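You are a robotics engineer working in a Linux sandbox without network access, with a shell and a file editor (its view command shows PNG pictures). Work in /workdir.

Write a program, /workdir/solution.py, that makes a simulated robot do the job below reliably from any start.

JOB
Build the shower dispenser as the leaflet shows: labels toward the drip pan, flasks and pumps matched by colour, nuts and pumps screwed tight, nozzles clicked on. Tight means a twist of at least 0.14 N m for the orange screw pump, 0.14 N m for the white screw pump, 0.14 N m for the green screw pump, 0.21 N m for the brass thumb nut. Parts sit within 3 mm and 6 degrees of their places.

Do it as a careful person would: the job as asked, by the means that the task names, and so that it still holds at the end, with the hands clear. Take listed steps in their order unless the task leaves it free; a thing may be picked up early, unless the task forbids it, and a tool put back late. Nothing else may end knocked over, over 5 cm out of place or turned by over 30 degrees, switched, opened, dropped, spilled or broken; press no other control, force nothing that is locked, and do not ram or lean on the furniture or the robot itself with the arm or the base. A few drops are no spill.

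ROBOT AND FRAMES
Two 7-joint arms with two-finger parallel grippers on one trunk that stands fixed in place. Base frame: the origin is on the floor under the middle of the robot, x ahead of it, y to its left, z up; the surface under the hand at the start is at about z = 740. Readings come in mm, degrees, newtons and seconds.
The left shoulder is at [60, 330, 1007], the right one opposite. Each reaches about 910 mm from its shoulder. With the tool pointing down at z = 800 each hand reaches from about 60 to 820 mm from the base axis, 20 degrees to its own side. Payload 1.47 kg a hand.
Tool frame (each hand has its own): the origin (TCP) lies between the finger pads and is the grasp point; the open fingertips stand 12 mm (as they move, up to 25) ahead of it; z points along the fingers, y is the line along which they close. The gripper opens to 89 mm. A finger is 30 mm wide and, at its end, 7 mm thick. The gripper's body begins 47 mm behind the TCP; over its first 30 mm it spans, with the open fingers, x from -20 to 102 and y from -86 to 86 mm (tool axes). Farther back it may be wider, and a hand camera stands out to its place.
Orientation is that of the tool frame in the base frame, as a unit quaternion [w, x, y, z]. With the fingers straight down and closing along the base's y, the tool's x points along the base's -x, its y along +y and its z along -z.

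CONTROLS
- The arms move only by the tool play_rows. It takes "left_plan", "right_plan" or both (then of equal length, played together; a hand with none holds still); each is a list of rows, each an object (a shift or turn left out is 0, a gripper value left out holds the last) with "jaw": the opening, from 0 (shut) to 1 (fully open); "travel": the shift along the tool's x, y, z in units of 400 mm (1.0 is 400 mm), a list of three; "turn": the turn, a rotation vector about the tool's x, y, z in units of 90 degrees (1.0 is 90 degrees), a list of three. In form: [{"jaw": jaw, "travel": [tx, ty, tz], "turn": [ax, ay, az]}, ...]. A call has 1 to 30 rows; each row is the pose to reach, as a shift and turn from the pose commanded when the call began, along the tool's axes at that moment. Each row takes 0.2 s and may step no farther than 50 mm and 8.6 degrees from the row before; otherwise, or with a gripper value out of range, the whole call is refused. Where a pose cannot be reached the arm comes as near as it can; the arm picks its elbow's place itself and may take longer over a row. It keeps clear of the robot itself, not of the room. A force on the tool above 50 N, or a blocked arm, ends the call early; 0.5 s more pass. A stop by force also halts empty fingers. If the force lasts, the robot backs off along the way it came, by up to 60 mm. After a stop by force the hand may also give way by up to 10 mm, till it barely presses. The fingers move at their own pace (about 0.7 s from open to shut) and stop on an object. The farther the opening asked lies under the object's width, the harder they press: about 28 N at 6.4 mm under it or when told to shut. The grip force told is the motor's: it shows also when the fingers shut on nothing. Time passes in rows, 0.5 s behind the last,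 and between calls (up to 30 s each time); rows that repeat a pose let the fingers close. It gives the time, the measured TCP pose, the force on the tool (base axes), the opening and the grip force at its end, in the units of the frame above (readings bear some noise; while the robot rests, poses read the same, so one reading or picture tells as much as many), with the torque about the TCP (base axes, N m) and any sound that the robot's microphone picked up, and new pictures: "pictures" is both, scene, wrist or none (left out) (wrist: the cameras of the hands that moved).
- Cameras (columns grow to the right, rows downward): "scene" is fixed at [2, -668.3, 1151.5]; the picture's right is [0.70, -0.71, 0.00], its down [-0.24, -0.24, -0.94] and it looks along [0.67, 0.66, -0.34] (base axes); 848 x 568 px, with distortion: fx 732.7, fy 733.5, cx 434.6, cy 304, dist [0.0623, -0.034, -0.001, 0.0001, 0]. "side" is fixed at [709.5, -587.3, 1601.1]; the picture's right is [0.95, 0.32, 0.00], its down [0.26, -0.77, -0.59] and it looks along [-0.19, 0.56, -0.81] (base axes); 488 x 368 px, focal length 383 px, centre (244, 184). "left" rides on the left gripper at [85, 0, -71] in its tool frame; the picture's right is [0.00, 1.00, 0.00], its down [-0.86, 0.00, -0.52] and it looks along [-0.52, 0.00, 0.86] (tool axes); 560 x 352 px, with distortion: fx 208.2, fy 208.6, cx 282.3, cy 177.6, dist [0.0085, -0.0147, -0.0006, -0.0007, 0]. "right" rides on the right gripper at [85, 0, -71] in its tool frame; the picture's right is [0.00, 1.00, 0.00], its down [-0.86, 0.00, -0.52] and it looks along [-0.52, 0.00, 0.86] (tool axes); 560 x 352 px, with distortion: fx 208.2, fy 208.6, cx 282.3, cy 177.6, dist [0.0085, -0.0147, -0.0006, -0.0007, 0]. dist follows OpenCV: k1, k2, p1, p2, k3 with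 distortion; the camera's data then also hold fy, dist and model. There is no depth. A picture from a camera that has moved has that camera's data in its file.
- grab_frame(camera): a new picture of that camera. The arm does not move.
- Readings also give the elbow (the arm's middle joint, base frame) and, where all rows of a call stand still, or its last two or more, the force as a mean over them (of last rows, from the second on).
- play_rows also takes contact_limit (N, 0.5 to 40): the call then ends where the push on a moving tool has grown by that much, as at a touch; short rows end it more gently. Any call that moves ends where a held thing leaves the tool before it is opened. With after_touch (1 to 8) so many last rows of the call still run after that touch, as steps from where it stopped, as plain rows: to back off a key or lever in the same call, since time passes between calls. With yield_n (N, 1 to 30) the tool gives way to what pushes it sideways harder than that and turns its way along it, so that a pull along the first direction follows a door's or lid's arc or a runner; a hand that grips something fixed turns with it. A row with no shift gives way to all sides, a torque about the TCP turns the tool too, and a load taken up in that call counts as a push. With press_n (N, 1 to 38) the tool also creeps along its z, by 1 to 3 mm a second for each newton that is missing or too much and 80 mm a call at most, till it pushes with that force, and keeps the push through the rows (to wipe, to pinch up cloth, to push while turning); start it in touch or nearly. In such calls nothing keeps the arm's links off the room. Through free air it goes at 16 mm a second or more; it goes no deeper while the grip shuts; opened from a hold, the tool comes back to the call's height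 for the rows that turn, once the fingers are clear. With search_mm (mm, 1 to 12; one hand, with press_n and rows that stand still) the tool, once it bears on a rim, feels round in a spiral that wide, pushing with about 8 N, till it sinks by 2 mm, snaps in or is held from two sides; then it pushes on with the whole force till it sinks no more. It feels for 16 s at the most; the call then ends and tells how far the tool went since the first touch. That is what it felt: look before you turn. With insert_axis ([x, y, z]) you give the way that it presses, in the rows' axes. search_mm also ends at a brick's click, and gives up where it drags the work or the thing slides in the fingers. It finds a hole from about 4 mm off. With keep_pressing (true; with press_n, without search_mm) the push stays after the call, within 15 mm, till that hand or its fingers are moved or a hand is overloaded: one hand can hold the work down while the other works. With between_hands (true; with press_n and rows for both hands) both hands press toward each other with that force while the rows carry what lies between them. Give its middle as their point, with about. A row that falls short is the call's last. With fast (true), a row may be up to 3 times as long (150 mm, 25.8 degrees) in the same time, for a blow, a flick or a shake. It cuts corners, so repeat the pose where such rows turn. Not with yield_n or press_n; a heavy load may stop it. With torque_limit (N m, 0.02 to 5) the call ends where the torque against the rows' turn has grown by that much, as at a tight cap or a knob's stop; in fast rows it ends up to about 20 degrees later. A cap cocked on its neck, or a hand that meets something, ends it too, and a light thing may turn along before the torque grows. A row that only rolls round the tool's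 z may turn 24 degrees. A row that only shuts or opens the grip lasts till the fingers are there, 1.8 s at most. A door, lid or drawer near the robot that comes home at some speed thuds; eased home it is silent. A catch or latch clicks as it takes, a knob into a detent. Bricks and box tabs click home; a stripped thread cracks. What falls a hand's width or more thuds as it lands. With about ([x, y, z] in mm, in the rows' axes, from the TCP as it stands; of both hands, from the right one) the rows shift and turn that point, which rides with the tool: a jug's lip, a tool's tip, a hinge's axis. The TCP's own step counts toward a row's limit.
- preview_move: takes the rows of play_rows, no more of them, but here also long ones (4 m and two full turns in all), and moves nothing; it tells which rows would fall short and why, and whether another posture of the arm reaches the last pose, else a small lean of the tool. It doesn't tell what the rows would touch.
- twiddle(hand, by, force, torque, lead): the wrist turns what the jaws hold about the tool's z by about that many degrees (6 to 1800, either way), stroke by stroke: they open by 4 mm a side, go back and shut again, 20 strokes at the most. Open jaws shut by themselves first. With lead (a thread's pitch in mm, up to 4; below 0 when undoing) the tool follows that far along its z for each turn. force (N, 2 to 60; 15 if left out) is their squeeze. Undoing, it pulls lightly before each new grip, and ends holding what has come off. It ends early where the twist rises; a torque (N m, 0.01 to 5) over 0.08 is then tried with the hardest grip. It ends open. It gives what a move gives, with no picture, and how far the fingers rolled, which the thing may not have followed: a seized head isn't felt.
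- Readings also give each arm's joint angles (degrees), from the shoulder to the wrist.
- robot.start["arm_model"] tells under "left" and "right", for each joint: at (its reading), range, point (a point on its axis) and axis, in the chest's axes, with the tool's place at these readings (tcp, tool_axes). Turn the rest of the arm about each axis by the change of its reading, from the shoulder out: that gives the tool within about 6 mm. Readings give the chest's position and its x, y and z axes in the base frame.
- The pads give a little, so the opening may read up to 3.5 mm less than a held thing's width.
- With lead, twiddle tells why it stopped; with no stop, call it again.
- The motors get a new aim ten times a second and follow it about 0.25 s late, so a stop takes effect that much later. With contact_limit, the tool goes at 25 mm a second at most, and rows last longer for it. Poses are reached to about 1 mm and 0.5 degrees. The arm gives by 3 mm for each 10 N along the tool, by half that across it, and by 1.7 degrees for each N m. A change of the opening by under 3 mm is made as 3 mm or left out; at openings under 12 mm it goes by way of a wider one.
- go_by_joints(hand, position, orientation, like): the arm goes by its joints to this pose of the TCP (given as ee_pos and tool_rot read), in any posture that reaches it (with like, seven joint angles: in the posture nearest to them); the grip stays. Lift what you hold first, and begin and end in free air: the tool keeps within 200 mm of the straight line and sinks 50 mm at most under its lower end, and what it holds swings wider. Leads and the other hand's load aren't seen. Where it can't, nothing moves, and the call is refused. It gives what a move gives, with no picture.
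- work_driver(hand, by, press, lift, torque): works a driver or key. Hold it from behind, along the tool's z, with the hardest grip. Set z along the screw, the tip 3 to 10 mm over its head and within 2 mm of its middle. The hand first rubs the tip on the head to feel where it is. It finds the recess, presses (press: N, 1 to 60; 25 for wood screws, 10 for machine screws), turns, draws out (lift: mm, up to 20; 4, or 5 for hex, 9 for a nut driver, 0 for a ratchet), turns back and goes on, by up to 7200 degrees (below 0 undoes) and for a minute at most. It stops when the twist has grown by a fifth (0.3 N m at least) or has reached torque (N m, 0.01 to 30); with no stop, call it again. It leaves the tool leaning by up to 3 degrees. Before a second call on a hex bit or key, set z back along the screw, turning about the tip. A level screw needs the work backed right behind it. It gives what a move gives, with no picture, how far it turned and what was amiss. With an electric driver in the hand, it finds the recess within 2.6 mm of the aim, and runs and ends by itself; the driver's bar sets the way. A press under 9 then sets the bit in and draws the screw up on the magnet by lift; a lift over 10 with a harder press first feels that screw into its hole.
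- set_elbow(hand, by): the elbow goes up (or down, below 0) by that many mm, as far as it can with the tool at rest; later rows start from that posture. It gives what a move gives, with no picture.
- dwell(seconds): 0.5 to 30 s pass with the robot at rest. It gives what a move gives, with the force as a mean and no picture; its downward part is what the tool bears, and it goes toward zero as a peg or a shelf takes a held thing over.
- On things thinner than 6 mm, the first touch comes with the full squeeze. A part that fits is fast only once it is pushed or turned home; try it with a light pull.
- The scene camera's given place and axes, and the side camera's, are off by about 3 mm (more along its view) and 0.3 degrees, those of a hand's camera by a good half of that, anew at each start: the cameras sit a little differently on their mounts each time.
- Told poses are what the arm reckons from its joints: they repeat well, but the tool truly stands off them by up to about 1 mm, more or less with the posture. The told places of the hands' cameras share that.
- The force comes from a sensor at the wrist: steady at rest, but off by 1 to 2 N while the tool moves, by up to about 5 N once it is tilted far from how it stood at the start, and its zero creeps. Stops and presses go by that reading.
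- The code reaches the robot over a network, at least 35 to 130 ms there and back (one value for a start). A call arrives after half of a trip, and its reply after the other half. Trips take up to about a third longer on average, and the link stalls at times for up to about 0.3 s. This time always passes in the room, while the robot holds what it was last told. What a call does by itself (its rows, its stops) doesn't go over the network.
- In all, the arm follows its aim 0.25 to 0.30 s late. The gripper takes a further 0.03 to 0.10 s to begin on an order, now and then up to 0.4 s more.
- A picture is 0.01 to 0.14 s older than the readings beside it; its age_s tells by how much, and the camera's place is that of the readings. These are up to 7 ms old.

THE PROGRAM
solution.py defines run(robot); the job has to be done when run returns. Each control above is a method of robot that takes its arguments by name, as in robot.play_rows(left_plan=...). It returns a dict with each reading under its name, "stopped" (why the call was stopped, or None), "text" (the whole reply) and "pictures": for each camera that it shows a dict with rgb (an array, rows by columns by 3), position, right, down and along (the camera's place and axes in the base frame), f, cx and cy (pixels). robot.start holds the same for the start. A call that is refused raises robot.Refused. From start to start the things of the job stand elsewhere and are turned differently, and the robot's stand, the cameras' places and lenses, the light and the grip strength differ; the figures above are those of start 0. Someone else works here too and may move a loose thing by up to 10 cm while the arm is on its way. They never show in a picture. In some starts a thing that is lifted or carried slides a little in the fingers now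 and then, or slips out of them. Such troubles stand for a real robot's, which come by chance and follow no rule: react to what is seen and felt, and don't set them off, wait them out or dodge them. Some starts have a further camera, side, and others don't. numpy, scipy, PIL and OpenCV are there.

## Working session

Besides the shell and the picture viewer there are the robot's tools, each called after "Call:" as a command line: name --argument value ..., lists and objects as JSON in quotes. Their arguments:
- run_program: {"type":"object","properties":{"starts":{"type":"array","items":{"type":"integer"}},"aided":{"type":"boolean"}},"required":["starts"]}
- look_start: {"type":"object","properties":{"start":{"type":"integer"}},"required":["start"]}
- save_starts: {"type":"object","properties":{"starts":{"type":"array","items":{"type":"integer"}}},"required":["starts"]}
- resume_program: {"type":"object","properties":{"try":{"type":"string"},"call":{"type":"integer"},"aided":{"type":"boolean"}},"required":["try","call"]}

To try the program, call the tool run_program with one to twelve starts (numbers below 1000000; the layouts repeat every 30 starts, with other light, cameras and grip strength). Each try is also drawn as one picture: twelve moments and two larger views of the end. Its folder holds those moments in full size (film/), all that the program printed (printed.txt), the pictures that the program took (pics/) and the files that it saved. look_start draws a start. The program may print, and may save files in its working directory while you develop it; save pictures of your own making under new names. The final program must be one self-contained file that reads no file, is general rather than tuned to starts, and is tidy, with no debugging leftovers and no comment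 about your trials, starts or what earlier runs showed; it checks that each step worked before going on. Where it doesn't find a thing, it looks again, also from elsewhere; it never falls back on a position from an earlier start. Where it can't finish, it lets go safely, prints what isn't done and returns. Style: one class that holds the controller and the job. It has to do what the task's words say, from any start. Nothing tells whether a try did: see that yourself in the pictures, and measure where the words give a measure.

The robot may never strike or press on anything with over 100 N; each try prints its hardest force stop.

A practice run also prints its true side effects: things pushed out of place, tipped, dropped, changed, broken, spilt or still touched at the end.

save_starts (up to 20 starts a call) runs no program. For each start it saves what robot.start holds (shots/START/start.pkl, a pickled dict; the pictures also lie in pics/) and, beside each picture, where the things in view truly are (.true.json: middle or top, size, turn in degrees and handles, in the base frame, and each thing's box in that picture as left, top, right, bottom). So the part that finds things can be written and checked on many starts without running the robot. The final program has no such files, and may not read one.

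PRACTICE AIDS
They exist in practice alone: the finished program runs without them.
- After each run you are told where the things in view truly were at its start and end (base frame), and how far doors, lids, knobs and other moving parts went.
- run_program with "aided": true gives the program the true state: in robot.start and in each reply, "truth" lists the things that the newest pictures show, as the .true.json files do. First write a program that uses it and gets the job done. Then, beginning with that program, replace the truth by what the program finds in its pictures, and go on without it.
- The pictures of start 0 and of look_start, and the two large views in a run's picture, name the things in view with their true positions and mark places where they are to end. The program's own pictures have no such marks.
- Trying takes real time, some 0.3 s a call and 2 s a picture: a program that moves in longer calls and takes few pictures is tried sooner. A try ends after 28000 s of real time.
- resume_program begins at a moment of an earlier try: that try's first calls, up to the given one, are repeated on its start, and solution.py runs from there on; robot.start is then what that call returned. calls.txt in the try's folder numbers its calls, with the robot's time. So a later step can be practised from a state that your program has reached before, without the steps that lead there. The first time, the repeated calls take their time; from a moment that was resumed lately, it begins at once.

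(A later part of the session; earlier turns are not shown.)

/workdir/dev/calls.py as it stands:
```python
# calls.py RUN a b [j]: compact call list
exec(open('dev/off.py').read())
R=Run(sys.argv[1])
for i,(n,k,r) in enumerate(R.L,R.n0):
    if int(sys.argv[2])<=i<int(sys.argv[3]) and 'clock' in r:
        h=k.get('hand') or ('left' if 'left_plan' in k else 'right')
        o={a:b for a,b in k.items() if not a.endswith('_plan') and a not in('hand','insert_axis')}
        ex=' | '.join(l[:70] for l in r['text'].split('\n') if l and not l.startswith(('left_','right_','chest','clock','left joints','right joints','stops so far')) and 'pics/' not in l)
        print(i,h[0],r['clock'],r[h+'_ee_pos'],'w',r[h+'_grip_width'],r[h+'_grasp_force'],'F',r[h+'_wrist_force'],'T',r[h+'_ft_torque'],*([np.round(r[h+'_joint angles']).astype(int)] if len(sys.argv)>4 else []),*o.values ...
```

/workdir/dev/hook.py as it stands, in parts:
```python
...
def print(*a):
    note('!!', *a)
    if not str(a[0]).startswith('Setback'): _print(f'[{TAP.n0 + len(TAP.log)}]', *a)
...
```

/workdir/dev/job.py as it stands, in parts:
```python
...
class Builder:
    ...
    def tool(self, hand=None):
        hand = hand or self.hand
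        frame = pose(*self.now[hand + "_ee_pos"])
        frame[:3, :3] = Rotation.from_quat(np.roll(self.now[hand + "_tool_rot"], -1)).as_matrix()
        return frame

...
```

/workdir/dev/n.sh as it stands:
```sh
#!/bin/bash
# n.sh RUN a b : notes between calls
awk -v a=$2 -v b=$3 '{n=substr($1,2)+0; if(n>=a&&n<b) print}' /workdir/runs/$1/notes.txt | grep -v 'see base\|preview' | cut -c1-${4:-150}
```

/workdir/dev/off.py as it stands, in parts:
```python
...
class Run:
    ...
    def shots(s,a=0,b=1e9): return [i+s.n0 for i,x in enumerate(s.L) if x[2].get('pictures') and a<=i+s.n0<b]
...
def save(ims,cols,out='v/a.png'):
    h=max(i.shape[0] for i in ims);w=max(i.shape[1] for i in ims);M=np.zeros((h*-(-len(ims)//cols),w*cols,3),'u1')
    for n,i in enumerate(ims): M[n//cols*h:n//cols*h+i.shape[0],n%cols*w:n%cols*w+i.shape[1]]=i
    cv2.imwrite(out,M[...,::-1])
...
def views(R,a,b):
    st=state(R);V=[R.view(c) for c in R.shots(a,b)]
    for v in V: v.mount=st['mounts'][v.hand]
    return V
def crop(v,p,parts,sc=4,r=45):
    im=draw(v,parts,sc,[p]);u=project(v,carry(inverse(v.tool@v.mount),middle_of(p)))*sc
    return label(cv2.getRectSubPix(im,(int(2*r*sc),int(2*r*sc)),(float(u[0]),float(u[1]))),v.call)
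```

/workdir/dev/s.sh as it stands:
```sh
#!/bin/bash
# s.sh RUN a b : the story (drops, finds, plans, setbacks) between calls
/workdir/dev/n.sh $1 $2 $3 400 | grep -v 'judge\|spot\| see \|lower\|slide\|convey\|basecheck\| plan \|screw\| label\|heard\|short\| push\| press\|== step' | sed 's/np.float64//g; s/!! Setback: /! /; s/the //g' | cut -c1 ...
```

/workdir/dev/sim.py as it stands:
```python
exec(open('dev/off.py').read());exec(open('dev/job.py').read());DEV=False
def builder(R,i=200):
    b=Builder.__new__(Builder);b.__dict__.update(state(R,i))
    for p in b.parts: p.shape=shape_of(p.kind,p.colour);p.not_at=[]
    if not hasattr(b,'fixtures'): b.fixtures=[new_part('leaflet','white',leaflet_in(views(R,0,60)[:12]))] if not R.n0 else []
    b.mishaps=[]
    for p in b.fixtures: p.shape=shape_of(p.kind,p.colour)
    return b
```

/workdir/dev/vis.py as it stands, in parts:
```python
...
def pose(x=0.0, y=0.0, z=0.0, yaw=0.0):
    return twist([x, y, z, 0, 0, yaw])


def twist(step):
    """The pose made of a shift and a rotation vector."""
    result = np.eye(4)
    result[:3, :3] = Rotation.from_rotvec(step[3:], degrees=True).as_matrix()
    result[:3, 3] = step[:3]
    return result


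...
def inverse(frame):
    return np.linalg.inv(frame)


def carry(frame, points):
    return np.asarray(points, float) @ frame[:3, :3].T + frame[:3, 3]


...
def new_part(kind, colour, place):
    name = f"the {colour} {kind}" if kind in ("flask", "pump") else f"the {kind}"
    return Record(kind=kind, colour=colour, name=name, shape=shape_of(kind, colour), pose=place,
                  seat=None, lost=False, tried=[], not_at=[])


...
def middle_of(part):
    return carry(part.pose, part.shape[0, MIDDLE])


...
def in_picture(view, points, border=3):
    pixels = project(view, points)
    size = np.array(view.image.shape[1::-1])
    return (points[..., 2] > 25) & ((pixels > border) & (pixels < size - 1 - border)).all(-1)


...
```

```bash
cd /workdir && cat dev/vis2.py dev/vis3.py
```

```text
# ------------------------------------------------------------------------ search by colour

TABLE_Z, CELL, LEAN = 740.0, 2.5, 45.0
AREA = np.stack(np.meshgrid(np.arange(320, 920, CELL), np.arange(-600, 600, CELL), indexing="ij"), -1)
# Per kind: the heights at which its outline is looked for, and the period of its symmetry.
OUTLINES = {
    "base": ([15], 360), "pan": ([2, 18], 180), "grid": ([14], 180), "yoke": ([5], 180),
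    "flask": ([15, 60, 100], 90), "sleeve": ([10, 50, 100], 0), "nut": ([12], 0),
    "pump": ([12], 0), "nozzle": ([14], 360),
}


def cells_of(points):
    cells = np.rint((points[..., :2] - AREA[0, 0]) / CELL).astype(int).clip(0, np.array(AREA.shape[:2]) - 1)
    return cells[..., 0], cells[..., 1]


def table_colours(view):
    """Brightness, redness and yellowness of all pixels, and of those where the table should be."""
    floor = np.c_[AREA[30:190:2, ::2].reshape(-1, 2), np.full(80 * 240, TABLE_Z)]
    floor = carry(inverse(view.tool @ view.mount), floor)
    tones = np.log(view.image.clip(0) + 4) @ np.float32([[1 / 3, 1, 0], [1 / 3, -1, 1], [1 / 3, 0, -1]])
    table = pick_pixels(tones, project(view, floor[in_picture(view, floor)])[None])[0]
    return tones, table[table[:, 0] > np.percentile(table[:, 0], 85) - 0.6]


def table_tint(views):
    return np.median([np.median(table_colours(view)[1][:, 1:], axis=0) for view in views], axis=0)


def colour_masks(view):
    """Which pixels show which colour, and under None which are not hidden by the hand."""
    if view.masks is None:
        tones, table = table_colours(view)
        likest = np.argsort(np.linalg.norm(table[:, 1:] - view.tint, axis=1))[:1 + len(table) // 5]
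        light, u, v = np.moveaxis(tones - [np.median(table[likest, 0]), *view.tint], -1, 0)
        pale = (light > -0.6) & (-0.2 < u) & (-0.3 < v) & (u + v < -0.085)
        free = np.ones(light.shape, np.uint8)
        free[-22:] = 0
        fingers = gripper_shape(view.opening)[:8].copy()
        fingers[:, HALF] += 2
        for outline in project(view, carry(inverse(view.mount), corners_of(fingers))):
            cv2.fillConvexPoly(free, cv2.convexHull(outline.astype(np.int32)), 0)
        masks = {"black": (light < -0.65) & (abs(u) < 0.25) & (abs(v) < 0.35), "steel": pale, "white": pale,
                 "orange": (u > 0.33) & (v > 0.25), "brass": (0 < u) & (u < 0.33) & (v > 0.45),
                 "green": (u < -0.3) & (v > -0.08), "blue": (u < -0.2) & (v < -0.25), None: free}
        view.masks = {name: (mask * free).astype(np.float32) for name, mask in masks.items()}
    return view.masks


def colour_layer(views, colour, height):
    """For each cell of a level plane, the share of the views that show the colour there."""
    total, votes = np.zeros((2, *AREA.shape[:2]))
    for view in views:
        if height not in view.layers:
            points = carry(inverse(view.tool @ view.mount), np.dstack([AREA, np.full(AREA.shape[:2], height)]))
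            pixels = project(view, points).astype(np.float32)
            weight = in_picture(view, points) * (300 / np.linalg.norm(points, axis=-1).clip(200)) ** 3
            view.layers[height] = pixels, weight.astype(np.float32)
        pixels, weight = view.layers[height]
        masks = colour_masks(view)
        total = total + weight * pick_pixels(masks[colour], pixels)
        votes = votes + weight * pick_pixels(masks[None], pixels)
    return (total / (votes + 0.05)).astype(np.float32)


def distance_to(shape, points):
    """Distance of points in a shape's frame from its surface, below zero inside."""
    away = abs(points[..., None, :] - shape[:, MIDDLE])
    out = away - shape[:, HALF]
    radial = np.hypot(away[..., 0], away[..., 1]) - shape[:, 4]
    out[..., :2] = np.where(shape[:, [ROUND]] > 0, np.stack([radial, 0 * radial - 1e3], -1), out[..., :2])
    return (np.linalg.norm(out.clip(0), axis=-1) + out.max(-1).clip(None, 0)).min(-1)


def likely_places(part, views, foot, taken, count):
    """Upright poses at which the part's colour has the part's outline, the best first."""
    heights, period = OUTLINES[part.kind]
    solids = part.shape[(part.shape[:, COLOUR] == np.log(COLOURS[part.colour])).all(1)].copy()
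    size = int(np.linalg.norm(abs(solids[:, 1:3]) + solids[:, 4:6], axis=1).max() / CELL) + 5
    cells = np.stack(np.meshgrid(*[np.arange(-size, size + 1) * CELL] * 2, [0], indexing="ij"), -1)[:, :, 0]
    layer = np.mean([colour_layer(views, part.colour, TABLE_Z + foot + height) for height in heights], 0)
    solids = solids[abs(solids[:, 3] - heights[0]) <= solids[:, 6]]
    solids[:, 6] = 1e3
    yaws = np.arange(-period / 2, period / 2, 5 if size > 30 else 15) if period else np.zeros(1)
    scores = []
    for yaw in yaws:
        gap = distance_to(solids, carry(pose(yaw=-yaw), cells))
        inside, around = gap < 0.5, (gap > 3) & (gap < 11)
        scores.append(cv2.filter2D(layer, -1, (inside / inside.sum() - around / around.sum()).astype(np.float32)))
    score, turn = np.max(scores, 0), yaws[np.argmax(scores, 0)]
    for other in taken:
        points = carry(inverse(other.pose), np.dstack([AREA, np.full(score.shape, TABLE_Z)]))
        low, high = (other.shape[0, MIDDLE] + side * (other.shape[0, HALF] + 6) for side in (-1, 1))
        score[((points > low) & (points < high))[..., :2].all(-1)] = 0
    places = []
    while len(places) < count and score.max() > 0.12:
        cell = np.unravel_index(score.argmax(), score.shape)
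        places.append((float(score[cell]), pose(*AREA[cell], TABLE_Z + foot, turn[cell])))
        score[np.linalg.norm(AREA - AREA[cell], axis=-1) < 22 + size * CELL / 4] = 0
    return places


def on_table(part, shift=4.0, rise=0.0):
    """The freedoms of a part that may only have been pushed about."""
    axes, middle = part.pose[:3, :3], part.shape[0, MIDDLE]
    length = np.linalg.norm((corners_of(part.shape) - middle) @ axes[:2].T, axis=-1).max()
    turn = axes[2] * min(12, 70 * shift / length) * (OUTLINES[part.kind][1] > 0 or abs(axes[2, 2]) < 0.98)
    return np.vstack([np.c_[axes * [[shift], [shift], [rise]], np.zeros((3, 3))],
                      np.r_[np.radians(np.cross(middle, turn)), turn]])


def hidden_share(part, eye, others):
    """How much of a part other things hide from an eye."""
    rays = carry(part.pose, 0.6 * corners_of(part.shape[:1])[0] + 0.4 * part.shape[0, MIDDLE]) - eye
    depth = cast([other for other in others if other is not part], eye, unit(rays))[0]
    return np.mean(depth < np.linalg.norm(rays, axis=1) - 3)


def views_of(part, views, count, others=()):
    """The views that show the part best."""
    def distance(view):
        camera = view.tool @ view.mount
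        middle = carry(inverse(camera), middle_of(part))
        if not in_picture(view, middle, 12):
            return np.inf
        free = pick_pixels(colour_masks(view)[None], project(view, middle)[None, None]).item()
        return np.linalg.norm(middle) + 300 * (1 - free) + 400 * hidden_share(part, camera[:3, 3], others)
    return [view for view in sorted(views, key=distance)[:count] if distance(view) < np.inf]


def colour_share(part, views, others):
    """The share of the part's visible surface that shows its colour (nan if it is hidden)."""
    own = (part.shape[:, COLOUR] == np.log(COLOURS[part.colour])).all(1)
    spread = np.random.default_rng(0).uniform(-0.8, 0.8, (120, 1, 3))
    points = carry(part.pose, (part.shape[own, MIDDLE] + spread * part.shape[own, HALF]).reshape(-1, 3))
    shown = []
    for view in views:
        camera = view.tool @ view.mount
        local = carry(inverse(camera), points)
        owner = cast(scenery(view, part, others), camera[:3, 3], unit(points - camera[:3, 3]))[2]
        masks, pixels = colour_masks(view), project(view, local)[None]
        seen = in_picture(view, local) & (owner[:, 0] == 0) & (pick_pixels(masks[None], pixels)[0] > 0.9)
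        shown += list(pick_pixels(masks[part.colour], pixels)[0][seen][own[owner[seen, 1]]])
    return np.mean(shown) if len(shown) > 0.25 * len(points) else np.nan


def search(part, views, others, foot=0.0):
    """Looks for the part all over the table; gives it the best pose and tells how well that fits."""
    places, best = likely_places(part, views, foot, others, 3), (0.0, 0.0, part.pose)
    for (score, place), turn in itertools.product(places, (0, 30, 60) if part.kind == "flask" else [0]):
        if score > 0.5 * places[0][0]:
            part.pose = place @ pose(yaw=turn)
            quality = fit(part, views_of(part, views, 4), others, on_table(part))
            best = max(best, (quality * score, quality, part.pose), key=lambda found: found[0])
    part.pose = best[2]
    return best[1]


def leaflet_in(views):
    """The pose of the leaflet, which leans back behind the work: at its foot the table turns white."""
    layer, line = colour_layer(views, "white", TABLE_Z), np.outer(np.arange(-205, 206, 10), [0, 1, 0])

    def contrast(place):
        behind, before = (layer[cells_of(carry(place, line + [x, 0, 0]))] for x in (4, -4))
        return (behind - before).sum()

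    places = itertools.product(range(750, 890, 4), range(-160, 161, 10), [TABLE_Z], range(-24, 25, 2))
    return max(itertools.starmap(pose, places), key=contrast) @ twist([0, 0, 0, 0, LEAN, 0])


def label_marks(flask, views, others):
    """For each side of the flask, how much print the views show on it (nan where none sees it)."""
    across, height = np.meshgrid(np.arange(-13, 13.1, 1.0), np.arange(30, 90.1, 1.0))
    marks = []
    for side in range(4):
        face, found = flask.pose @ pose(yaw=90 * side), []
        points = carry(face, np.dstack([0 * across - 22, across, height]))
        for view in views:
            camera = view.tool @ view.mount
            rays = points - camera[:3, 3]
            local = carry(inverse(camera), points)
            sharpness = unit(rays[30, 13]) @ face[:3, 0] / np.linalg.norm(rays[30, 13])
            if sharpness > 1 / 900 and in_picture(view, local).all():
                owner = cast(scenery(view, flask, others), camera[:3, 3], unit(rays.reshape(-1, 3)))[2]
                seen = owner[:, 0].reshape(height.shape) == 0
                rows = ndimage.binary_erosion(seen[:, 4:-4].all(1), iterations=3, border_value=1)
                if rows.mean() > 0.6:
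                    shade = np.log(pick_pixels(view.image, project(view, local))[:, 7:-7].mean((1, 2)) + 4)
                    found.append((sharpness, np.std((shade - ndimage.gaussian_filter1d(shade, 5, mode="nearest"))[rows])))
        marks.append(max(found)[1] if found else np.nan)
    return np.array(marks)


def pocket_colours(base, views):
    """Which flask belongs in which pocket, by the coloured dots on the pockets' floors."""
    dot = np.stack(np.meshgrid(np.arange(-10, 11, 2), np.arange(-10, 11, 2), [PLATE]), -1).reshape(1, -1, 3)

    def shown(colour, y):
        points = carry(base.pose @ pose(FLASK_X, y), dot)
        return sum(pick_pixels(colour_masks(view)[colour],
                               project(view, carry(inverse(view.tool @ view.mount), points))).mean()
                   for view in views_of(base, views, 4)) * (colour != "white")

    order = max(itertools.permutations(("orange", "white", "green")),
                key=lambda colours: sum(map(shown, colours, POCKETS)))
    return dict(zip(order, POCKETS))


# --------------------------------------------------------------- search for a fallen part

REVERSIBLE, PALE = ("sleeve", "yoke"), ("white", "steel")
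FLIPS = [twist([0, 0, 0, *180 * axis]) for axis in np.eye(3)]
LOOKALIKES = {"flask": [pose(yaw=30), pose(yaw=60)],
              "nut": [pose(yaw=yaw) @ twist([0, 0, 0, 90, 0, 0]) for yaw in range(0, 360, 30)]}
SPACE = np.stack(np.meshgrid(np.arange(372, 830, 6), np.arange(-600, 600, 6), TABLE_Z + np.arange(4, 170, 7),
                             indexing="ij"), -1).astype(float)


def clues_in(view, colours, others):
    """How far away the known things are in a view, and how much each pixel speaks for a further
    thing of each of the colours (the maps lie one under another)."""
    camera, lens, size = view.tool @ view.mount, view.lens, view.image.shape[1::-1]
    v, u = np.mgrid[1:size[1]:2, 1:size[0]:2]
    rays = unit(np.dstack([(u - lens["cx"]) / lens["f"], (v - lens["cy"]) / lens["f"], 1 + 0 * u])) @ camera[:3, :3].T
    depth, shown, owner = (found.reshape(*u.shape, -1) for found in cast(others, camera[:3, 3], rays.reshape(-1, 3)))
    x, y, _ = np.moveaxis(camera[:3, 3] + rays * (camera[2, 3] - TABLE_Z) / (-rays[..., 2:]).clip(1e-3), -1, 0)
    known = (owner[..., 0] >= 0) | (380 < x) & (x < 900) & (abs(y) < 590)
    kinds = np.array([other.kind for other in others] + ["table"])[owner[..., 0]]
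    masks, maps = colour_masks(view), []
    for colour in colours:
        alike = (owner[..., 0] >= 0) & (np.linalg.norm((shown - np.log(COLOURS[colour])) @ TONES.T, axis=-1) < 0.45)
        alike |= (kinds == "leaflet") | (kinds == "flask") & (colour in PALE)
        pro, con = (cv2.resize(np.float32(np.where(known, sure, unsure) * ~ndimage.binary_dilation(alike)), size)
                    for sure, unsure in ((1, 0.2), (0.25, 0.2) if colour in PALE else (0.5, 0.3)))
        maps.append(cv2.GaussianBlur(pro * masks[colour] - con * (masks[None] - masks[colour]), (0, 0), 0.7))
    return Record(view=view, camera=camera, maps=np.vstack(maps),
                  depth=cv2.resize(np.float32(depth), size, interpolation=cv2.INTER_NEAREST))


def read_clue(clue, points, layers=0):
    """What a view says of points, how much that counts, and the directions in which it sees them."""
    local = carry(inverse(clue.camera), points)
    distance, pixels = np.linalg.norm(local, axis=-1), project(clue.view, local)
    seen = in_picture(clue.view, local) & (distance < pick_pixels(clue.depth, pixels, cv2.INTER_NEAREST) + 4)
    pixels[..., 1] += layers * len(clue.depth)
    return pick_pixels(clue.maps, pixels), seen * (250 / distance.clip(100)) ** 2, local / distance[..., None]


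def spots_in(clues, barred):
    """The places in space, other than the barred ones, where the views speak most for a further thing."""
    total, votes = 0.0, 0.3
    for clue in clues:
        said, weight, _ = read_clue(clue, SPACE.reshape(len(SPACE), -1, 3))
        total, votes = total + said * weight.clip(0, 1.5), votes + weight.clip(0, 1.5)
    found = ndimage.gaussian_filter((total / votes).reshape(SPACE.shape[:3]), 1)
    spots = list(barred)
    for _ in range(3):
        for spot in spots:
            found[np.linalg.norm((SPACE - spot)[..., :2], axis=-1) < 40] = 0
        if found.max() > 0.08:
            spots.append(SPACE[np.unravel_index(found.argmax(), found.shape)])
            note("  spot", spots[-1], round(found.max(), 2))  # dev
    return spots[len(barred):]


def skin_of(part, colours):
    """Points all over a part's outside, their normals (as long as their areas are large) and colours."""
    shape = np.array(block(0, 0, 0, 19.5, 42, 170, "blue")) if part.kind == "pan" else part.shape[part.shape[:, 6] > 0.5]
    spacing, found = np.sqrt((shape[:, HALF] * np.roll(shape[:, HALF], 1, 1)).sum() / 18), []
    for solid, axis, side in itertools.product(shape, range(3), (-1, 1)):
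        half = solid[HALF]
        counts = np.where(np.arange(3) == axis, 1, np.ceil(2 * half / spacing))
        grid = np.stack(np.meshgrid(*[(2 * np.arange(count) + 1) / count - 1 for count in counts]), -1).reshape(-1, 3)
        normals = 0 * grid + side * np.eye(3)[axis]
        grid, area = grid + normals, 4 * half.prod() / half[axis] / len(grid)
        if solid[ROUND]:
            grid[:, :2], area = unit(grid[:, :2]) * abs(grid[:, :2]).max(1, keepdims=True), area * np.pi / 4
            normals = normals if axis == 2 else grid * [1, 1, 0]
        layer = np.argmin([abs(solid[COLOUR] - np.log(COLOURS[colour])).sum() for colour in colours])
        found.append(np.c_[solid[MIDDLE] + grid * half, normals * area, np.full(len(grid), layer)])
    found = np.vstack(found)
    found = found[distance_to(shape, found[:, :3] + 0.5 * unit(found[:, 3:6])) > 0]
    return found[:, :3], found[:, 3:6], found[:, 6]


def relief_of(things):
    """For each cell of the table, the top of what stands there."""
    relief, points = np.full(AREA.shape[:2], TABLE_Z), np.vstack([surface(thing, CELL - 0.5) for thing in things])
    np.maximum.at(relief, cells_of(points), points[:, 2])
    return relief


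def fall_of(points, relief):
    """How far sets of points would fall, or have to rise out of the table."""
    heights = points[..., 2]
    return (heights - relief[cells_of(points)]).min(-1).clip(0) + (heights.min(-1) - TABLE_Z).clip(None, 0)


def best_cover(spot, skin, clues, relief, stance):
    """The two resting poses at a spot whose outlines cover most of a part's colour, bred from random ones."""
    chance, (points, normals, layers) = np.random.default_rng(0), skin
    middle = points.mean(0)
    points = points - middle
    radii = np.sqrt((points ** 2).sum(1).mean() - points.var(0))

    def rate(turns, places):
        axes, total = turns.as_matrix().transpose(0, 2, 1), 0
        placed = points @ axes + places[:, None]
        places[:, 2] -= (fall := fall_of(placed, relief))
        for clue in clues:
            said, weight, rays = read_clue(clue, placed - fall[:, None, None] * UP, layers)
            total = total + (said * weight * (-(normals @ (axes @ clue.camera[:3, :3]) * rays).sum(-1)).clip(0)).sum(1)
        return total

    count, kept, young = 1200, 12, 16
    angles = chance.uniform(0, 360, (count, 3))
    angles[:, 1:] = {"upright": 0, "level": angles[:, 1:] // 90 * 90, "any": angles[:, 1:]}[stance]
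    turns = Rotation.from_euler("ZXZ", angles, degrees=True)
    places = spot - turns.apply(chance.choice(points, count)) * [0.9, 0.9, 0.5]
    best = np.argsort(rate(turns, places))[-kept:]
    for size in 8 * 0.8 ** np.arange(12):
        parents, share = np.repeat(best, young), size * (np.arange(kept * young)[:, None] % young > 0)
        steps = share * chance.normal(size=(kept * young, 7)) * (chance.random((kept * young, 7)) < 0.6)
        turns = (Rotation.from_rotvec(0.7 * steps[:, 6:] * UP / radii.mean()) * turns[parents]
                 * Rotation.from_rotvec(0.7 * steps[:, 3:6] / radii * (stance == "any")))
        places = places[parents] + steps[:, :3]
        scores = rate(turns, places)
        best = young * np.arange(kept) + scores.reshape(kept, young).argmax(1)
    return [(scores[index], twist([*places[index], *turns[index].as_rotvec(degrees=True)]) @ pose(*-middle))
            for index in best[np.argsort(-scores[best])[[0, 3]]]]


def any_way(part, shift):
    """All six freedoms of a part, with the turns about its middle."""
    corners = corners_of(part.shape).reshape(-1, 3)
    middle, size = part.shape[0, MIDDLE], np.ptp(corners, axis=0) ** 2 / 4
    turns = np.diag((50 * shift / np.sqrt(size.sum() - size)).clip(0, 5 * shift))
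    turns[2] *= OUTLINES[part.kind][1] > 0
    return np.vstack([np.c_[shift * np.eye(3), np.zeros((3, 3))], np.c_[np.radians(np.cross(middle, turns)), turns]])


def set_upright(part, views, others):
    """Makes a pose that is all but upright exactly so."""
    middle, corners = pose(*part.shape[0, MIDDLE]), corners_of(part.shape)
    if part.kind in REVERSIBLE and tilt_of(part.pose) > 90:
        part.pose = part.pose @ middle @ FLIPS[0] @ inverse(middle)
    upright = pose(*middle_of(part), yaw_of(part.pose)) @ inverse(middle)
    if abs(carry(upright, corners) - carry(part.pose, corners)).max() < 3:
        part.pose = upright
        if abs(upright[2, 3] - TABLE_Z) < 3:
            part.pose[2, 3] = TABLE_Z
        fit(part, views_of(part, views, 4, others), others, on_table(part, 1))


def locate(part, views, others, everywhere=True):
    """Looks for a part in any pose, where it is thought to be or everywhere; tells how well the best fits."""
    colours = [part.colour] + ["black", "white"] * (part.kind == "pump")
    clues = {id(view): clues_in(view, colours, others) for view in views}
    skin, relief, middle = skin_of(part, colours), relief_of(others), pose(*part.shape[0, MIDDLE])

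    def near(place):
        part.pose = place
        return views_of(part, views, 5, others)

    def judge(place):
        shots = near(place)
        for shift in (2.5, 0.8):
            quality = fit(part, shots, others, on_table(part, shift, shift) if tilt_of(place) < 0.1 else any_way(part, shift))
        edges = sum((found.weight * (abs(found.offset) < 0.9) - 0.15).sum() for view in shots
                    if (found := trace(view, part, others, 2)))
        share = np.nan_to_num(colour_share(part, shots, others), nan=0.3)
        note("  judge", show(part.pose), f"tilt {tilt_of(part.pose):.0f} q{quality:.2f} e{edges:.0f} s{share:.2f}")  # dev
        tilt, fall = tilt_of(part.pose), fall_of(carry(part.pose, skin[0]), relief)
        likely = (1 + 0.12 * (tilt < 0.1) - 0.7 * (part.kind == "pan" and tilt > 120)) / (1 + (fall / 10) ** 2)
        return Record(merit=edges * quality * min(share, 0.5) * likely, quality=quality * (share > 0.2), pose=part.pose)

    guesses = [pose(z=-fall_of(carry(part.pose, skin[0]), relief)) @ part.pose]
    spots = [(spot, shown) for spot in (spots_in(clues.values(), part.not_at) if everywhere else [middle_of(part)])
             if (shown := [clues[id(view)] for view in near(pose(*spot) @ inverse(middle))])]
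    for stance in ("upright", "level", "any"):
        covers = [cover for spot, shown in spots for cover in best_cover(spot, skin, shown, relief, stance)]
        guesses += [place for _, place in sorted(covers, key=lambda cover: -cover[0])[:3]]
    best = max(map(judge, guesses), key=lambda guess: guess.merit)
    for turns in (LOOKALIKES.get(part.kind, []), FLIPS):
        best = max([best] + [judge(best.pose @ middle @ turn @ inverse(middle)) for turn in turns],
                   key=lambda guess: guess.merit)
    part.pose = best.pose
    set_upright(part, views, others)
    return best.quality
```

```bash
cd /workdir && dev/s.sh 022_start49 0 3000 | head -90
```

```text
[64]  grip 42.1 (-0.2 0.3 -0.2|0.0 0.1 -0.1)
[89]  grip 6.1 (-0.2 -0.1 -0.3|-0.2 0.0 -0.0)
[92] DROP grid (497.0 -26.5 792.1|-0.1 0.1 -9.4)
[92] ! test drop of grid.
[125] found grid (435.4 -17.5 740.0|0.0 0.0 173.6) 0 [435.4  -17.49 753.7 ] 0.72
[137]  grip 6.1 (-0.6 -0.2 0.1|0.1 0.1 0.2)
[162]  grip 43.9 (0.1 -0.0 -0.1|0.3 -0.2 -0.1)
[165] SLIP from (713.4 414.4 740.0|0.0 0.0 -19.8) at (708.6 395.0 849.7|-0.2 0.3 -19.3) to (647.1 171.4 887.1|-0.0 0.0 -14.7) stop
[165] ! orange flask slipped out of fingers.
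[198] found orange flask (737.7 457.0 761.7|42.3 100.7 102.9) 89 [774.29 494.79 762.3 ] 0.71
[198] holds 42
[200] lay (521.3 495.6 762.6|88.1 -23.6 -23.5) 90 tilts 20 19
[207]  grip 44.3 (0.6 -0.3 0.5|0.0 -0.0 0.0)
[252] found orange flask (512.8 488.6 763.2|-21.8 -113.8 112.4) 90 [491.31 440.56 762.96] 0.73
[252] ! orange flask does not stand yet.
[252] holds 152
[253] lay (480.1 375.2 740.1|-0.1 -0.3 150.0) 0 tilts 30 60
[261]  grip 43.9 (-0.1 -0.3 0.5|0.0 -0.1 -0.1)
[303] found orange flask (480.0 373.9 740.0|0.0 0.0 -29.6) 0 [479.98 373.95 792.65] 0.65
[316]  grip 43.9 (-0.9 0.2 -0.0|-0.1 -0.2 -0.2)
[344]  grip 43.9 (0.1 0.0 -0.1|0.2 -0.3 0.3)
[369]  grip 43.9 (-0.0 0.0 -0.2|-0.1 0.1 0.1)
[403]  grip 22.3 (-0.0 0.5 -0.3|0.0 -0.1 -0.1)
[429]  grip 22.7 (-0.3 0.7 -0.6|-0.0 -0.1 -0.0)
[454]  grip 38.2 (0.2 -0.4 0.3|0.0 -0.0 -0.1)
[457] DROP yoke (668.7 -16.9 872.1|-0.0 -0.3 -4.2)
[457] ! test drop of yoke.
[494] found yoke (714.0 0.8 757.0|0.0 0.0 -0.4) 0 [714.     0.76 760.01] 0.91
[507]  grip 38.2 (-0.2 0.3 0.8|0.2 -0.1 -0.0)
[542]  grip 27.7 (0.7 -0.2 0.7|0.1 -0.1 0.0)
[546] DROP nut (617.7 74.9 897.9|0.2 0.1 48.2)
[546] ! test drop of nut.
[572] found nut (599.9 21.5 879.7|0.0 0.0 -46.3) 0 [599.9   21.48 889.73] 0.61
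[585]  grip 28.1 (-0.7 1.1 -0.6|-0.1 0.3 -0.0)
[609]  grip 27.7 (-0.3 -0.1 -0.5|-0.1 -0.1 0.0)
[638]  grip 28.1 (0.8 -0.2 0.0|0.1 0.2 0.0)
[642] DROP nut (553.7 -173.6 897.2|0.2 -0.3 16.2)
[642] ! test drop of nut.
[678] found nut (449.4 -228.5 740.0|0.0 0.0 40.2) 0 [ 449.36 -228.48  750.  ] 0.74
[692]  grip 27.7 (-0.3 -0.0 0.4|-0.2 -0.1 0.1)
[737] ! nut does not go on.
[779] found nut (450.7 -230.0 740.0|-0.0 -0.0 -139.8) 0 [ 450.66 -230.04  750.  ] 0.64
[790] ! nut is not where it was.
[825] found nut (401.7 -273.2 740.0|0.0 0.0 -34.7) 0 [ 401.66 -273.21  750.  ] 0.61
[839]  grip 27.4 (0.1 -0.5 0.0|-0.2 0.3 0.2)
[884] ! nut does not go on.
[933] found nut (400.6 -272.3 740.0|-0.0 -0.0 -123.2) 0 [ 400.57 -272.29  750.  ] 0.58
[947]  grip 27.4 (-0.5 -0.0 0.5|-0.1 -0.4 -0.1)
[992] ! nut does not go on.
[1041] found nut (400.6 -271.5 740.0|0.0 0.0 161.3) 0 [ 400.63 -271.53  750.  ] 0.63
[1055]  grip 27.4 (0.4 -0.5 0.5|0.1 0.3 0.3)
[1100] ! nut does not go on.
[1149] found nut (400.5 -270.2 740.0|-0.0 -0.0 -108.3) 0 [ 400.51 -270.24  750.  ] 0.59
[1163]  grip 25.9 (0.2 0.1 0.3|-0.1 -0.2 0.0)
[1208] ! nut does not go on.
[1257] found nut (402.0 -269.7 740.0|0.0 0.0 -33.2) 0 [ 402.   -269.74  750.  ] 0.66
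[1271]  grip 27.7 (-0.1 -0.4 -0.4|-0.1 0.0 0.0)
[1316] ! nut does not go on.
[1365] found nut (401.9 -269.5 740.0|-0.0 -0.0 -95.1) 0 [ 401.92 -269.47  750.  ] 0.63
[1379]  grip 25.9 (-0.2 -0.4 0.1|0.1 -0.0 0.2)
[1424] ! nut does not go on.
[1473] found nut (402.1 -267.5 740.0|-0.0 -0.0 -126.7) 0 [ 402.08 -267.55  750.  ] 0.72
[1487]  grip 27.7 (-0.1 0.1 -0.1|0.0 0.1 -0.0)
[1532] ! nut does not go on.
[1581] found nut (403.0 -267.2 740.0|0.0 0.0 147.6) 0 [ 402.99 -267.2   750.  ] 0.64
[1595]  grip 25.9 (-0.3 0.2 0.7|-0.1 0.1 0.2)
[1640] ! nut does not go on.
[1689] found nut (404.0 -265.7 740.0|-0.0 -0.0 -147.9) 0 [ 403.95 -265.65  750.  ] 0.64
[1702]  grip 25.9 (-0.6 -0.3 0.5|-0.2 0.1 -0.2)
[1747] ! nut does not go on.
[1796] found nut (404.4 -264.4 740.0|0.0 0.0 140.9) 0 [ 404.37 -264.36  750.  ] 0.68
[1810]  grip 25.9 (0.1 -0.3 -0.4|0.2 -0.2 -0.1)
[1855] ! nut does not go on.
[1904] found nut (405.7 -264.1 740.0|0.0 0.0 -35.5) 0 [ 405.72 -264.06  750.  ] 0.68
[1918]  grip 25.9 (-0.2 0.4 -0.1|0.0 0.2 -0.1)
[1963] ! nut does not go on.
[2012] found nut (406.2 -262.8 740.0|0.0 0.0 32.9) 0 [ 406.21 -262.84  750.  ] 0.6
[2026]  grip 28.1 (0.4 0.3 0.1|-0.0 -0.1 0.1)
[2071] ! nut does not go on.
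[2120] found nut (406.4 -262.5 740.0|0.0 0.0 33.1) 0 [ 406.44 -262.5   750.  ] 0.66
[2134]  grip 26.6 (0.2 -0.6 -0.0|0.1 -0.0 -0.1)
[2179] ! nut does not go on.
[2228] found nut (406.4 -262.7 740.0|0.0 0.0 64.1) 0 [ 406.44 -262.67  750.  ] 0.7
[2242]  grip 27.7 (-0.0 -0.1 0.3|0.1 0.1 -0.0)
[2287] ! nut does not go on.
[2336] found nut (408.4 -262.4 740.0|0.0 0.0 -18.2) 0 [ 408.39 -262.4   750.  ] 0.62
[2350]  grip 28.1 (0.2 0.1 0.2|-0.1 0.3 0.2)
[2395] ! nut does not go on.
[2444] found nut (408.2 -262.0 740.0|-0.0 -0.0 -106.0) 0 [ 408.16 -262.03  750.  ] 0.61
[2458]  grip 27.7 (-0.0 -0.2 0.5|-0.1 0.1 -0.0)
```

```bash
cd /workdir && cat dev/pics.py && dev/n.sh 022_start49 642 740 200 | cut -c1-150 | head -70
```

```text
# pics.py RUN cols scale call|a-b|f:call[:kind] ... -> v/a.png
exec(open('dev/off.py').read())
R=Run(sys.argv[1]);sc=float(sys.argv[3]);ims=[]
for a in sys.argv[4:]:
    if a.startswith('f:'):
        a=a.split(':');p,V,O=R.fit(int(a[1]),*a[2:]);ims+=[label(draw(v,[p]+O,sc,[p]),v.call) for v in V]
    else:
        x=[int(i) for i in a.split('-')];ims+=[label(cv2.resize(R.view(c).rgb,None,fx=sc,fy=sc,interpolation=cv2.INTER_CUBIC),c) for c in R.shots(x[0],x[-1]+1)]
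save(ims,int(sys.argv[2]))
[642] DROP the nut (553.7 -173.6 897.2|0.2 -0.3 16.2)
[642] !! Setback: test drop of nut.
[656]   spot [ 450. -228.  744.] 0.71
[656]   judge (552.7 -174.5 876.8|0.1 0.8 16.2) tilt 1 q0.05 e-22 s0.00
[656]   judge (449.4 -228.6 740.5|0.0 0.0 14.6) tilt 0 q0.88 e88 s0.93
[656]   judge (449.4 -228.6 740.4|0.0 0.0 29.5) tilt 0 q0.88 e89 s0.93
[656]   judge (449.3 -228.6 740.4|0.0 0.0 80.6) tilt 0 q0.88 e87 s0.92
[656]   judge (449.3 -228.6 740.4|0.0 0.0 -58.0) tilt 0 q0.88 e88 s0.92
[656]   judge (449.5 -228.8 740.4|0.5 -1.5 -135.9) tilt 1 q0.87 e89 s0.92
[656]   judge (449.2 -228.5 760.3|-62.4 168.7 -0.8) tilt 179 q0.68 e88 s0.97
[656]   judge (444.5 -220.2 751.0|90.8 23.6 22.4) tilt 93 q0.61 e53 s0.95
[656]   judge (439.7 -225.9 748.3|68.7 46.5 55.3) tilt 79 q0.58 e51 s0.94
[656]   judge (438.5 -228.1 748.1|65.6 62.4 70.3) tilt 83 q0.56 e51 s0.93
[656]   judge (440.9 -232.7 748.2|47.8 73.3 95.8) tilt 75 q0.52 e47 s0.92
[656]   judge (443.7 -237.2 749.6|28.4 105.2 114.2) tilt 85 q0.54 e45 s0.91
[656]   judge (452.9 -238.8 750.9|16.8 -117.7 -119.5) tilt 89 q0.51 e40 s0.91
[656]   judge (453.9 -237.6 749.8|27.1 -107.4 -114.5) tilt 86 q0.57 e54 s0.91
[656]   judge (458.1 -233.7 751.6|59.7 -93.1 -82.0) tilt 97 q0.49 e45 s0.92
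[656]   judge (458.7 -229.2 750.5|71.3 -75.4 -69.3) tilt 95 q0.49 e49 s0.93
[656]   judge (458.9 -224.9 753.6|90.8 -59.8 -47.8) tilt 104 q0.43 e43 s0.93
[656]   judge (454.1 -220.2 750.7|90.3 -26.0 -24.7) tilt 93 q0.43 e39 s0.94
[656]   judge (447.4 -219.6 751.2|90.2 12.0 12.0) tilt 91 q0.50 e39 s0.94
[656]   judge (449.3 -228.7 760.3|-173.9 -45.7 -0.8) tilt 179 q0.69 e90 s0.98
[656]   judge (449.2 -228.5 760.3|-45.7 173.7 -1.0) tilt 179 q0.68 e90 s0.97
[656]   judge (449.4 -228.6 740.5|-0.0 -0.0 -150.5) tilt 0 q0.87 e89 s0.92
[678]   judge (449.3 -228.8 741.1|0.0 0.0 29.5) tilt 0 q0.67 e115 s0.93
[678]   judge (449.3 -228.8 741.1|0.0 0.0 74.1) tilt 0 q0.67 e112 s0.93
[678]   judge (449.3 -228.8 741.1|0.0 0.0 -7.9) tilt 0 q0.66 e113 s0.93
[678]   judge (449.5 -229.1 761.1|-177.0 24.8 1.9) tilt 178 q0.62 e127 s0.99
[678]   judge (449.3 -228.8 741.1|0.0 0.0 163.5) tilt 0 q0.68 e115 s0.93
[678]   judge (448.8 -228.7 741.1|-4.4 2.5 -139.8) tilt 4 q0.74 e128 s0.92
[678]   judge (448.9 -228.5 741.1|0.5 3.6 -49.5) tilt 4 q0.72 e122 s0.92
[678]   judge (455.5 -236.7 751.6|36.8 -106.3 -99.9) tilt 93 q0.35 e52 s0.93
[678]   judge (458.3 -232.7 752.5|58.2 -95.5 -83.3) tilt 98 q0.37 e51 s0.93
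[678]   judge (458.8 -227.6 750.5|69.9 -53.2 -63.3) tilt 82 q0.35 e44 s0.91
[678]   judge (456.0 -221.1 748.8|77.2 -24.7 -36.7) tilt 79 q0.36 e42 s0.91
[678]   judge (452.8 -221.5 752.3|86.3 -16.1 -22.7) tilt 87 q0.40 e53 s0.92
[678]   judge (447.8 -218.4 752.8|99.7 12.3 4.9) tilt 100 q0.33 e46 s0.92
[678]   judge (442.4 -221.7 750.2|79.4 32.4 31.8) tilt 84 q0.38 e54 s0.91
[678]   judge (440.8 -223.6 749.9|74.1 44.9 50.0) tilt 83 q0.37 e51 s0.92
[678]   judge (439.0 -231.4 750.1|62.8 71.4 79.0) tilt 85 q0.32 e43 s0.91
[678]   judge (441.5 -237.3 753.1|46.2 102.9 100.9) tilt 92 q0.29 e33 s0.92
[678]   judge (444.5 -239.7 753.4|29.5 117.3 113.2) tilt 93 q0.38 e50 s0.91
[678]   judge (451.4 -237.8 749.2|5.5 -109.2 -130.0) tilt 80 q0.32 e42 s0.92
[678]   judge (449.6 -229.3 761.1|61.4 -168.3 -3.5) tilt 178 q0.62 e123 s0.98
[678]   judge (449.6 -229.3 761.1|-166.9 -60.9 1.3) tilt 178 q0.62 e126 s0.98
[678]   judge (448.9 -228.7 741.1|2.1 3.3 40.1) tilt 4 q0.74 e130 s0.93
[678] found the nut (449.4 -228.5 740.0|0.0 0.0 40.2) 0 [ 449.36 -228.48  750.  ] 0.74
[679] plan ('right', 0, 150) 5.2
[688]  see nut 1 (0.1 0.0 0.0|0.0 0.0 -0.0) q0.70 s0.86
[690]  see nut 1 (-1.3 -0.5 0.0|0.0 0.0 -0.0) q0.69 s0.88
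[692]  grip 27.7 (-0.3 -0.0 0.4|-0.2 -0.1 0.1)
[694]  convey [ 37  57  77 131 146 157 157]
[696]  slide [-0.   0.1 -0.1] 0.80 0.80
[697]  basecheck 0.76
[700]  slide [-0.   0.1 -0. ] 0.79 0.79
[700]  lower [-0.7  0.3 15.6  0.1 -0.1  0.1] [0.5, -0.4, 0.3]
[704]  slide [0.  0.1 0.3] 0.81 0.80
[704]  lower [-0.8 -0.2 15.6 -0.2  0.  -0.1] [0.7, 0.0, 0.2]
[708]  slide [-0.   0.1  0.3] 0.81 0.80
[708]  lower [-0.  -0.3 15.5 -0.1 -0.1 -0.1] [0.4, -0.4, 0.1]
[712]  slide [0.  0.1 0.1] 0.80 0.80
[712]  lower [ 0.2  0.4 15.6  0.3  0.1  0. ] [0.6, -0.1, 0.0]
[716]  slide [-0.   0.1  0.2] 0.81 0.81
[716]  lower [-0.2  0.  15.5 -0.1  0.   0. ] [0.3, 0.0, 0.2]
[720]  slide [0.  0.1 0.1] 0.81 0.80
[720]  lower [-0.1 -0.9 15.5 -0.1  0.   0. ] [0.5, -0.1, 0.1]
[724]  slide [0.  0.1 0.4] 0.79 0.79
[724]  lower [-0.3 -0.3 15.7 -0.1 -0.1  0. ] [0.0, -0.2, 0.2]
[728]  slide [-0.   0.2  0.3] 0.82 0.82
```

```bash
cd /workdir && cat > dev/q.py <<'E'
exec(open('dev/sim.py').read())
R=Run('022_start49');b=builder(R)
p=new_part('nut','brass',pose(449.4,-228.5,740))
ims=[crop(v,p,[p],4,35) for v in views(R,657,691)]
p=new_part('nut','brass',pose(402,-269.7,740))
ims+=[crop(v,p,[p],4,35) for v in views(R,1235,1270)]
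save(ims,6)
E
OMP_NUM_THREADS=1 python3 dev/q.py; dev/n.sh 022_start49 728 745 200 | cut -c1-150 | head -20; dev/calls.py 022_start49 696 704 | cut -c1-260
```

```text
[728]  slide [-0.   0.2  0.3] 0.82 0.82
[728]  lower [-0.1  0.1 15.6  0.3  0.   0. ] [0.4, -0.4, -0.2]
[732]  slide [0.  0.1 0.1] 0.81 0.81
[732]  lower [-0.  -0.2 15.5 -0.1  0.   0. ] [-0.1, -0.5, 0.0]
[736]  slide [-0.1  0.2  0.1] 0.80 0.80
[736]  lower [-0.1  0.4 15.5 -0.1 -0.1  0. ] [0.6, -0.3, 0.0]
[737] !! Setback: the nut does not go on.
[738]  convey [157 157 157 157 157 157 157]
[740]  slide [-0.3 -0.1 -0.3] 0.76 0.76bash: dev/calls.py: Permission denied
```

View /workdir/v/a.png

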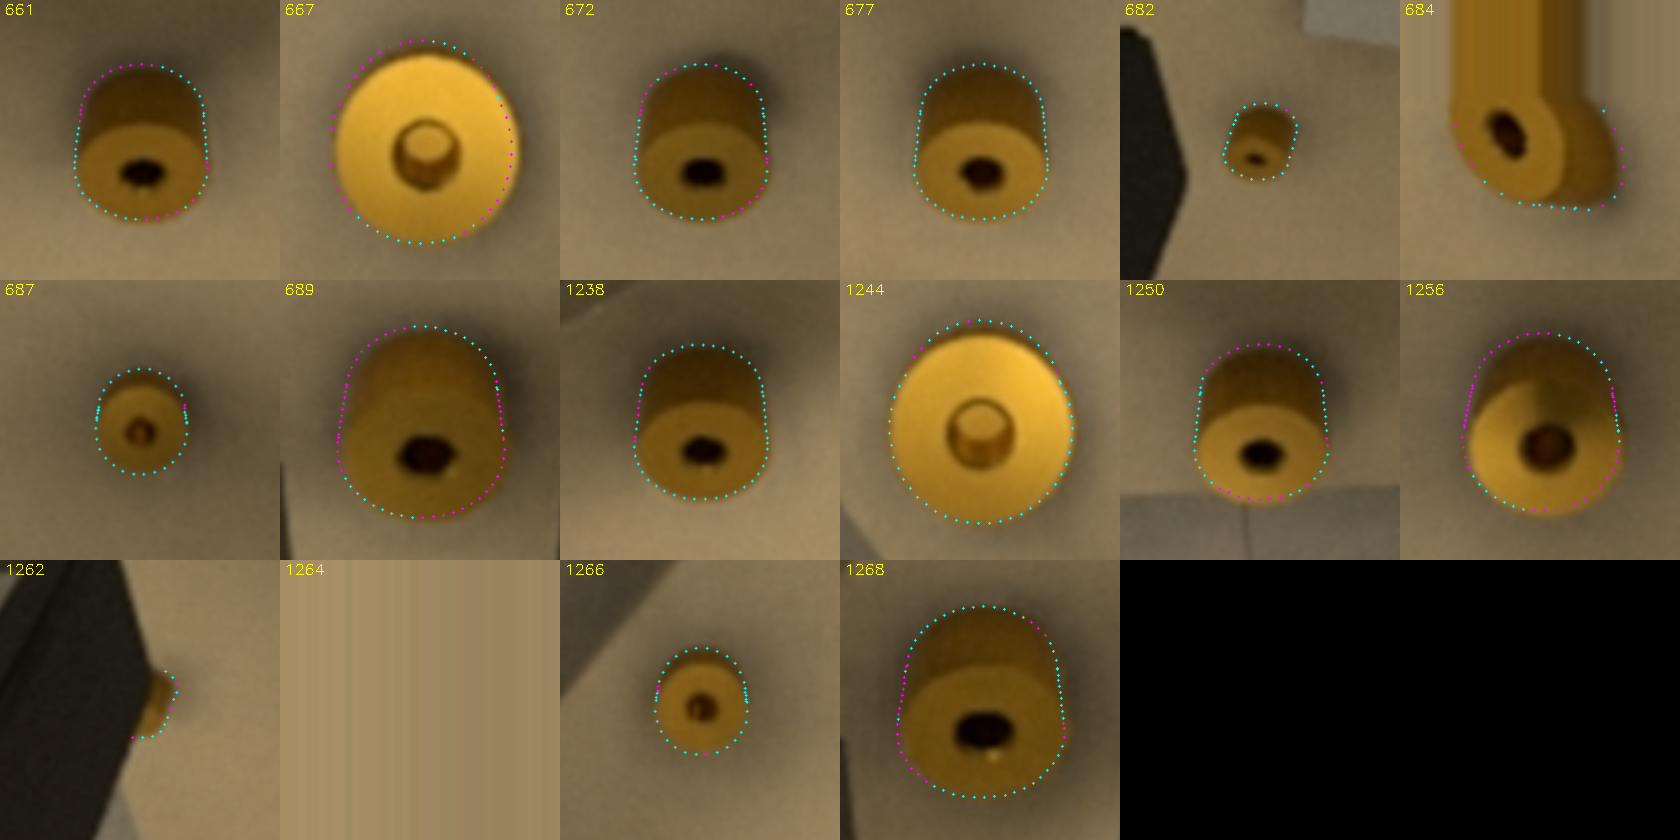

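```bash
cd /workdir && dev/s.sh 022_start48 0 3000 | head -30; cat > dev/q.py <<'E'
exec(open('dev/sim.py').read())
R=Run('022_start48');b=builder(R)
print(R.shots(85,200))
E
OMP_NUM_THREADS=1 python3 dev/q.py
```

```text
[43]  grip 42.0 (-0.0 -0.1 0.2|0.2 0.2 -0.1)
[46] DROP pan (494.9 309.4 807.9|-0.1 -0.1 -4.7)
[46] ! test drop of pan.
[80] found pan (492.1 310.9 740.0|0.0 0.0 -5.8) 0 [492.05 310.88 741.8 ] 0.7
[93]  grip 42.0 (-0.2 -0.3 -0.1|-0.0 -0.2 -0.0)
[97] SLIP from (492.3 310.0 741.0|0.0 0.0 -5.7) at (497.5 261.8 887.8|-0.2 -0.2 -3.1) to (497.6 262.0 887.9|0.1 -0.3 -3.1) None
[97] ! pan slipped out of fingers.
[130] found pan (501.0 288.2 740.0|0.0 0.0 -5.6) 0 [501.01 288.16 741.8 ] 0.81
[144]  grip 42.0 (0.4 1.1 -0.9|-0.6 -0.0 -0.2)
[169]  grip 6.0 (0.0 0.5 0.4|0.1 -0.1 0.1)
[173] DROP grid (532.1 -28.9 808.3|-0.0 0.2 14.0)
[173] ! test drop of grid.
[207] found grid (405.1 -15.0 755.9|-5.8 94.0 5.3) 94 [418.66 -13.32 754.92] 0.38
[256] found grid (401.6 -10.9 756.6|-6.4 105.5 5.1) 106 [414.69  -9.23 752.91] 0.44
[256] holds 107
[260] lay (463.7 375.0 756.8|127.2 -0.2 -127.2) 90 tilts 42 40
[264] ! grid is not where it was.
[301] found grid (406.2 -10.1 755.6|-119.6 -7.1 -127.2) 86 [419.81  -8.4  756.47] 0.35
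[351] found grid (407.8 -9.0 757.9|-118.1 -7.4 -128.9) 85 [421.35  -7.38 759.1 ] 0.37
[351] Traceback (most recent call last):
  File "solution.py", line 1835, in run
    if not b.persist(b.install, *step): print('FAILED step', i); break
           ~~~~~~~~~^^^^^^^^^^^^^^^^^^
  File "solution.py", line 1740, in persist
    action(*details)
    ~~~~~~^^^^^^^^^^
  File "<string>", line 22, in <lambda>
  File "<string>", line 9, in install2
  File "solution.py", line 1715, in install
    self.recover()
[86, 88, 90, 93, 100, 103, 106, 109, 114, 119, 124, 129, 134, 136, 138, 140, 144, 147, 151, 155, 158, 160, 164, 166, 169, 176, 180, 183, 186, 191, 196]
```

```bash
cd /workdir && cat > dev/q.py <<'E'
exec(open('dev/sim.py').read())
R=Run('022_start48');b=builder(R)
p=new_part('grid','steel',twist([406.2,-10.1,755.6,-119.6,-7.1,-127.2]))
V=views(R,186,208)+views(R,240,265)+views(R,280,302)
ims=[crop(v,p,[p],2.2,95) for v in V if in_picture(v,carry(inverse(v.tool@v.mount),middle_of(p)))][:12]
save(ims,4)
E
OMP_NUM_THREADS=1 python3 dev/q.py
```

```text
(no output)
```

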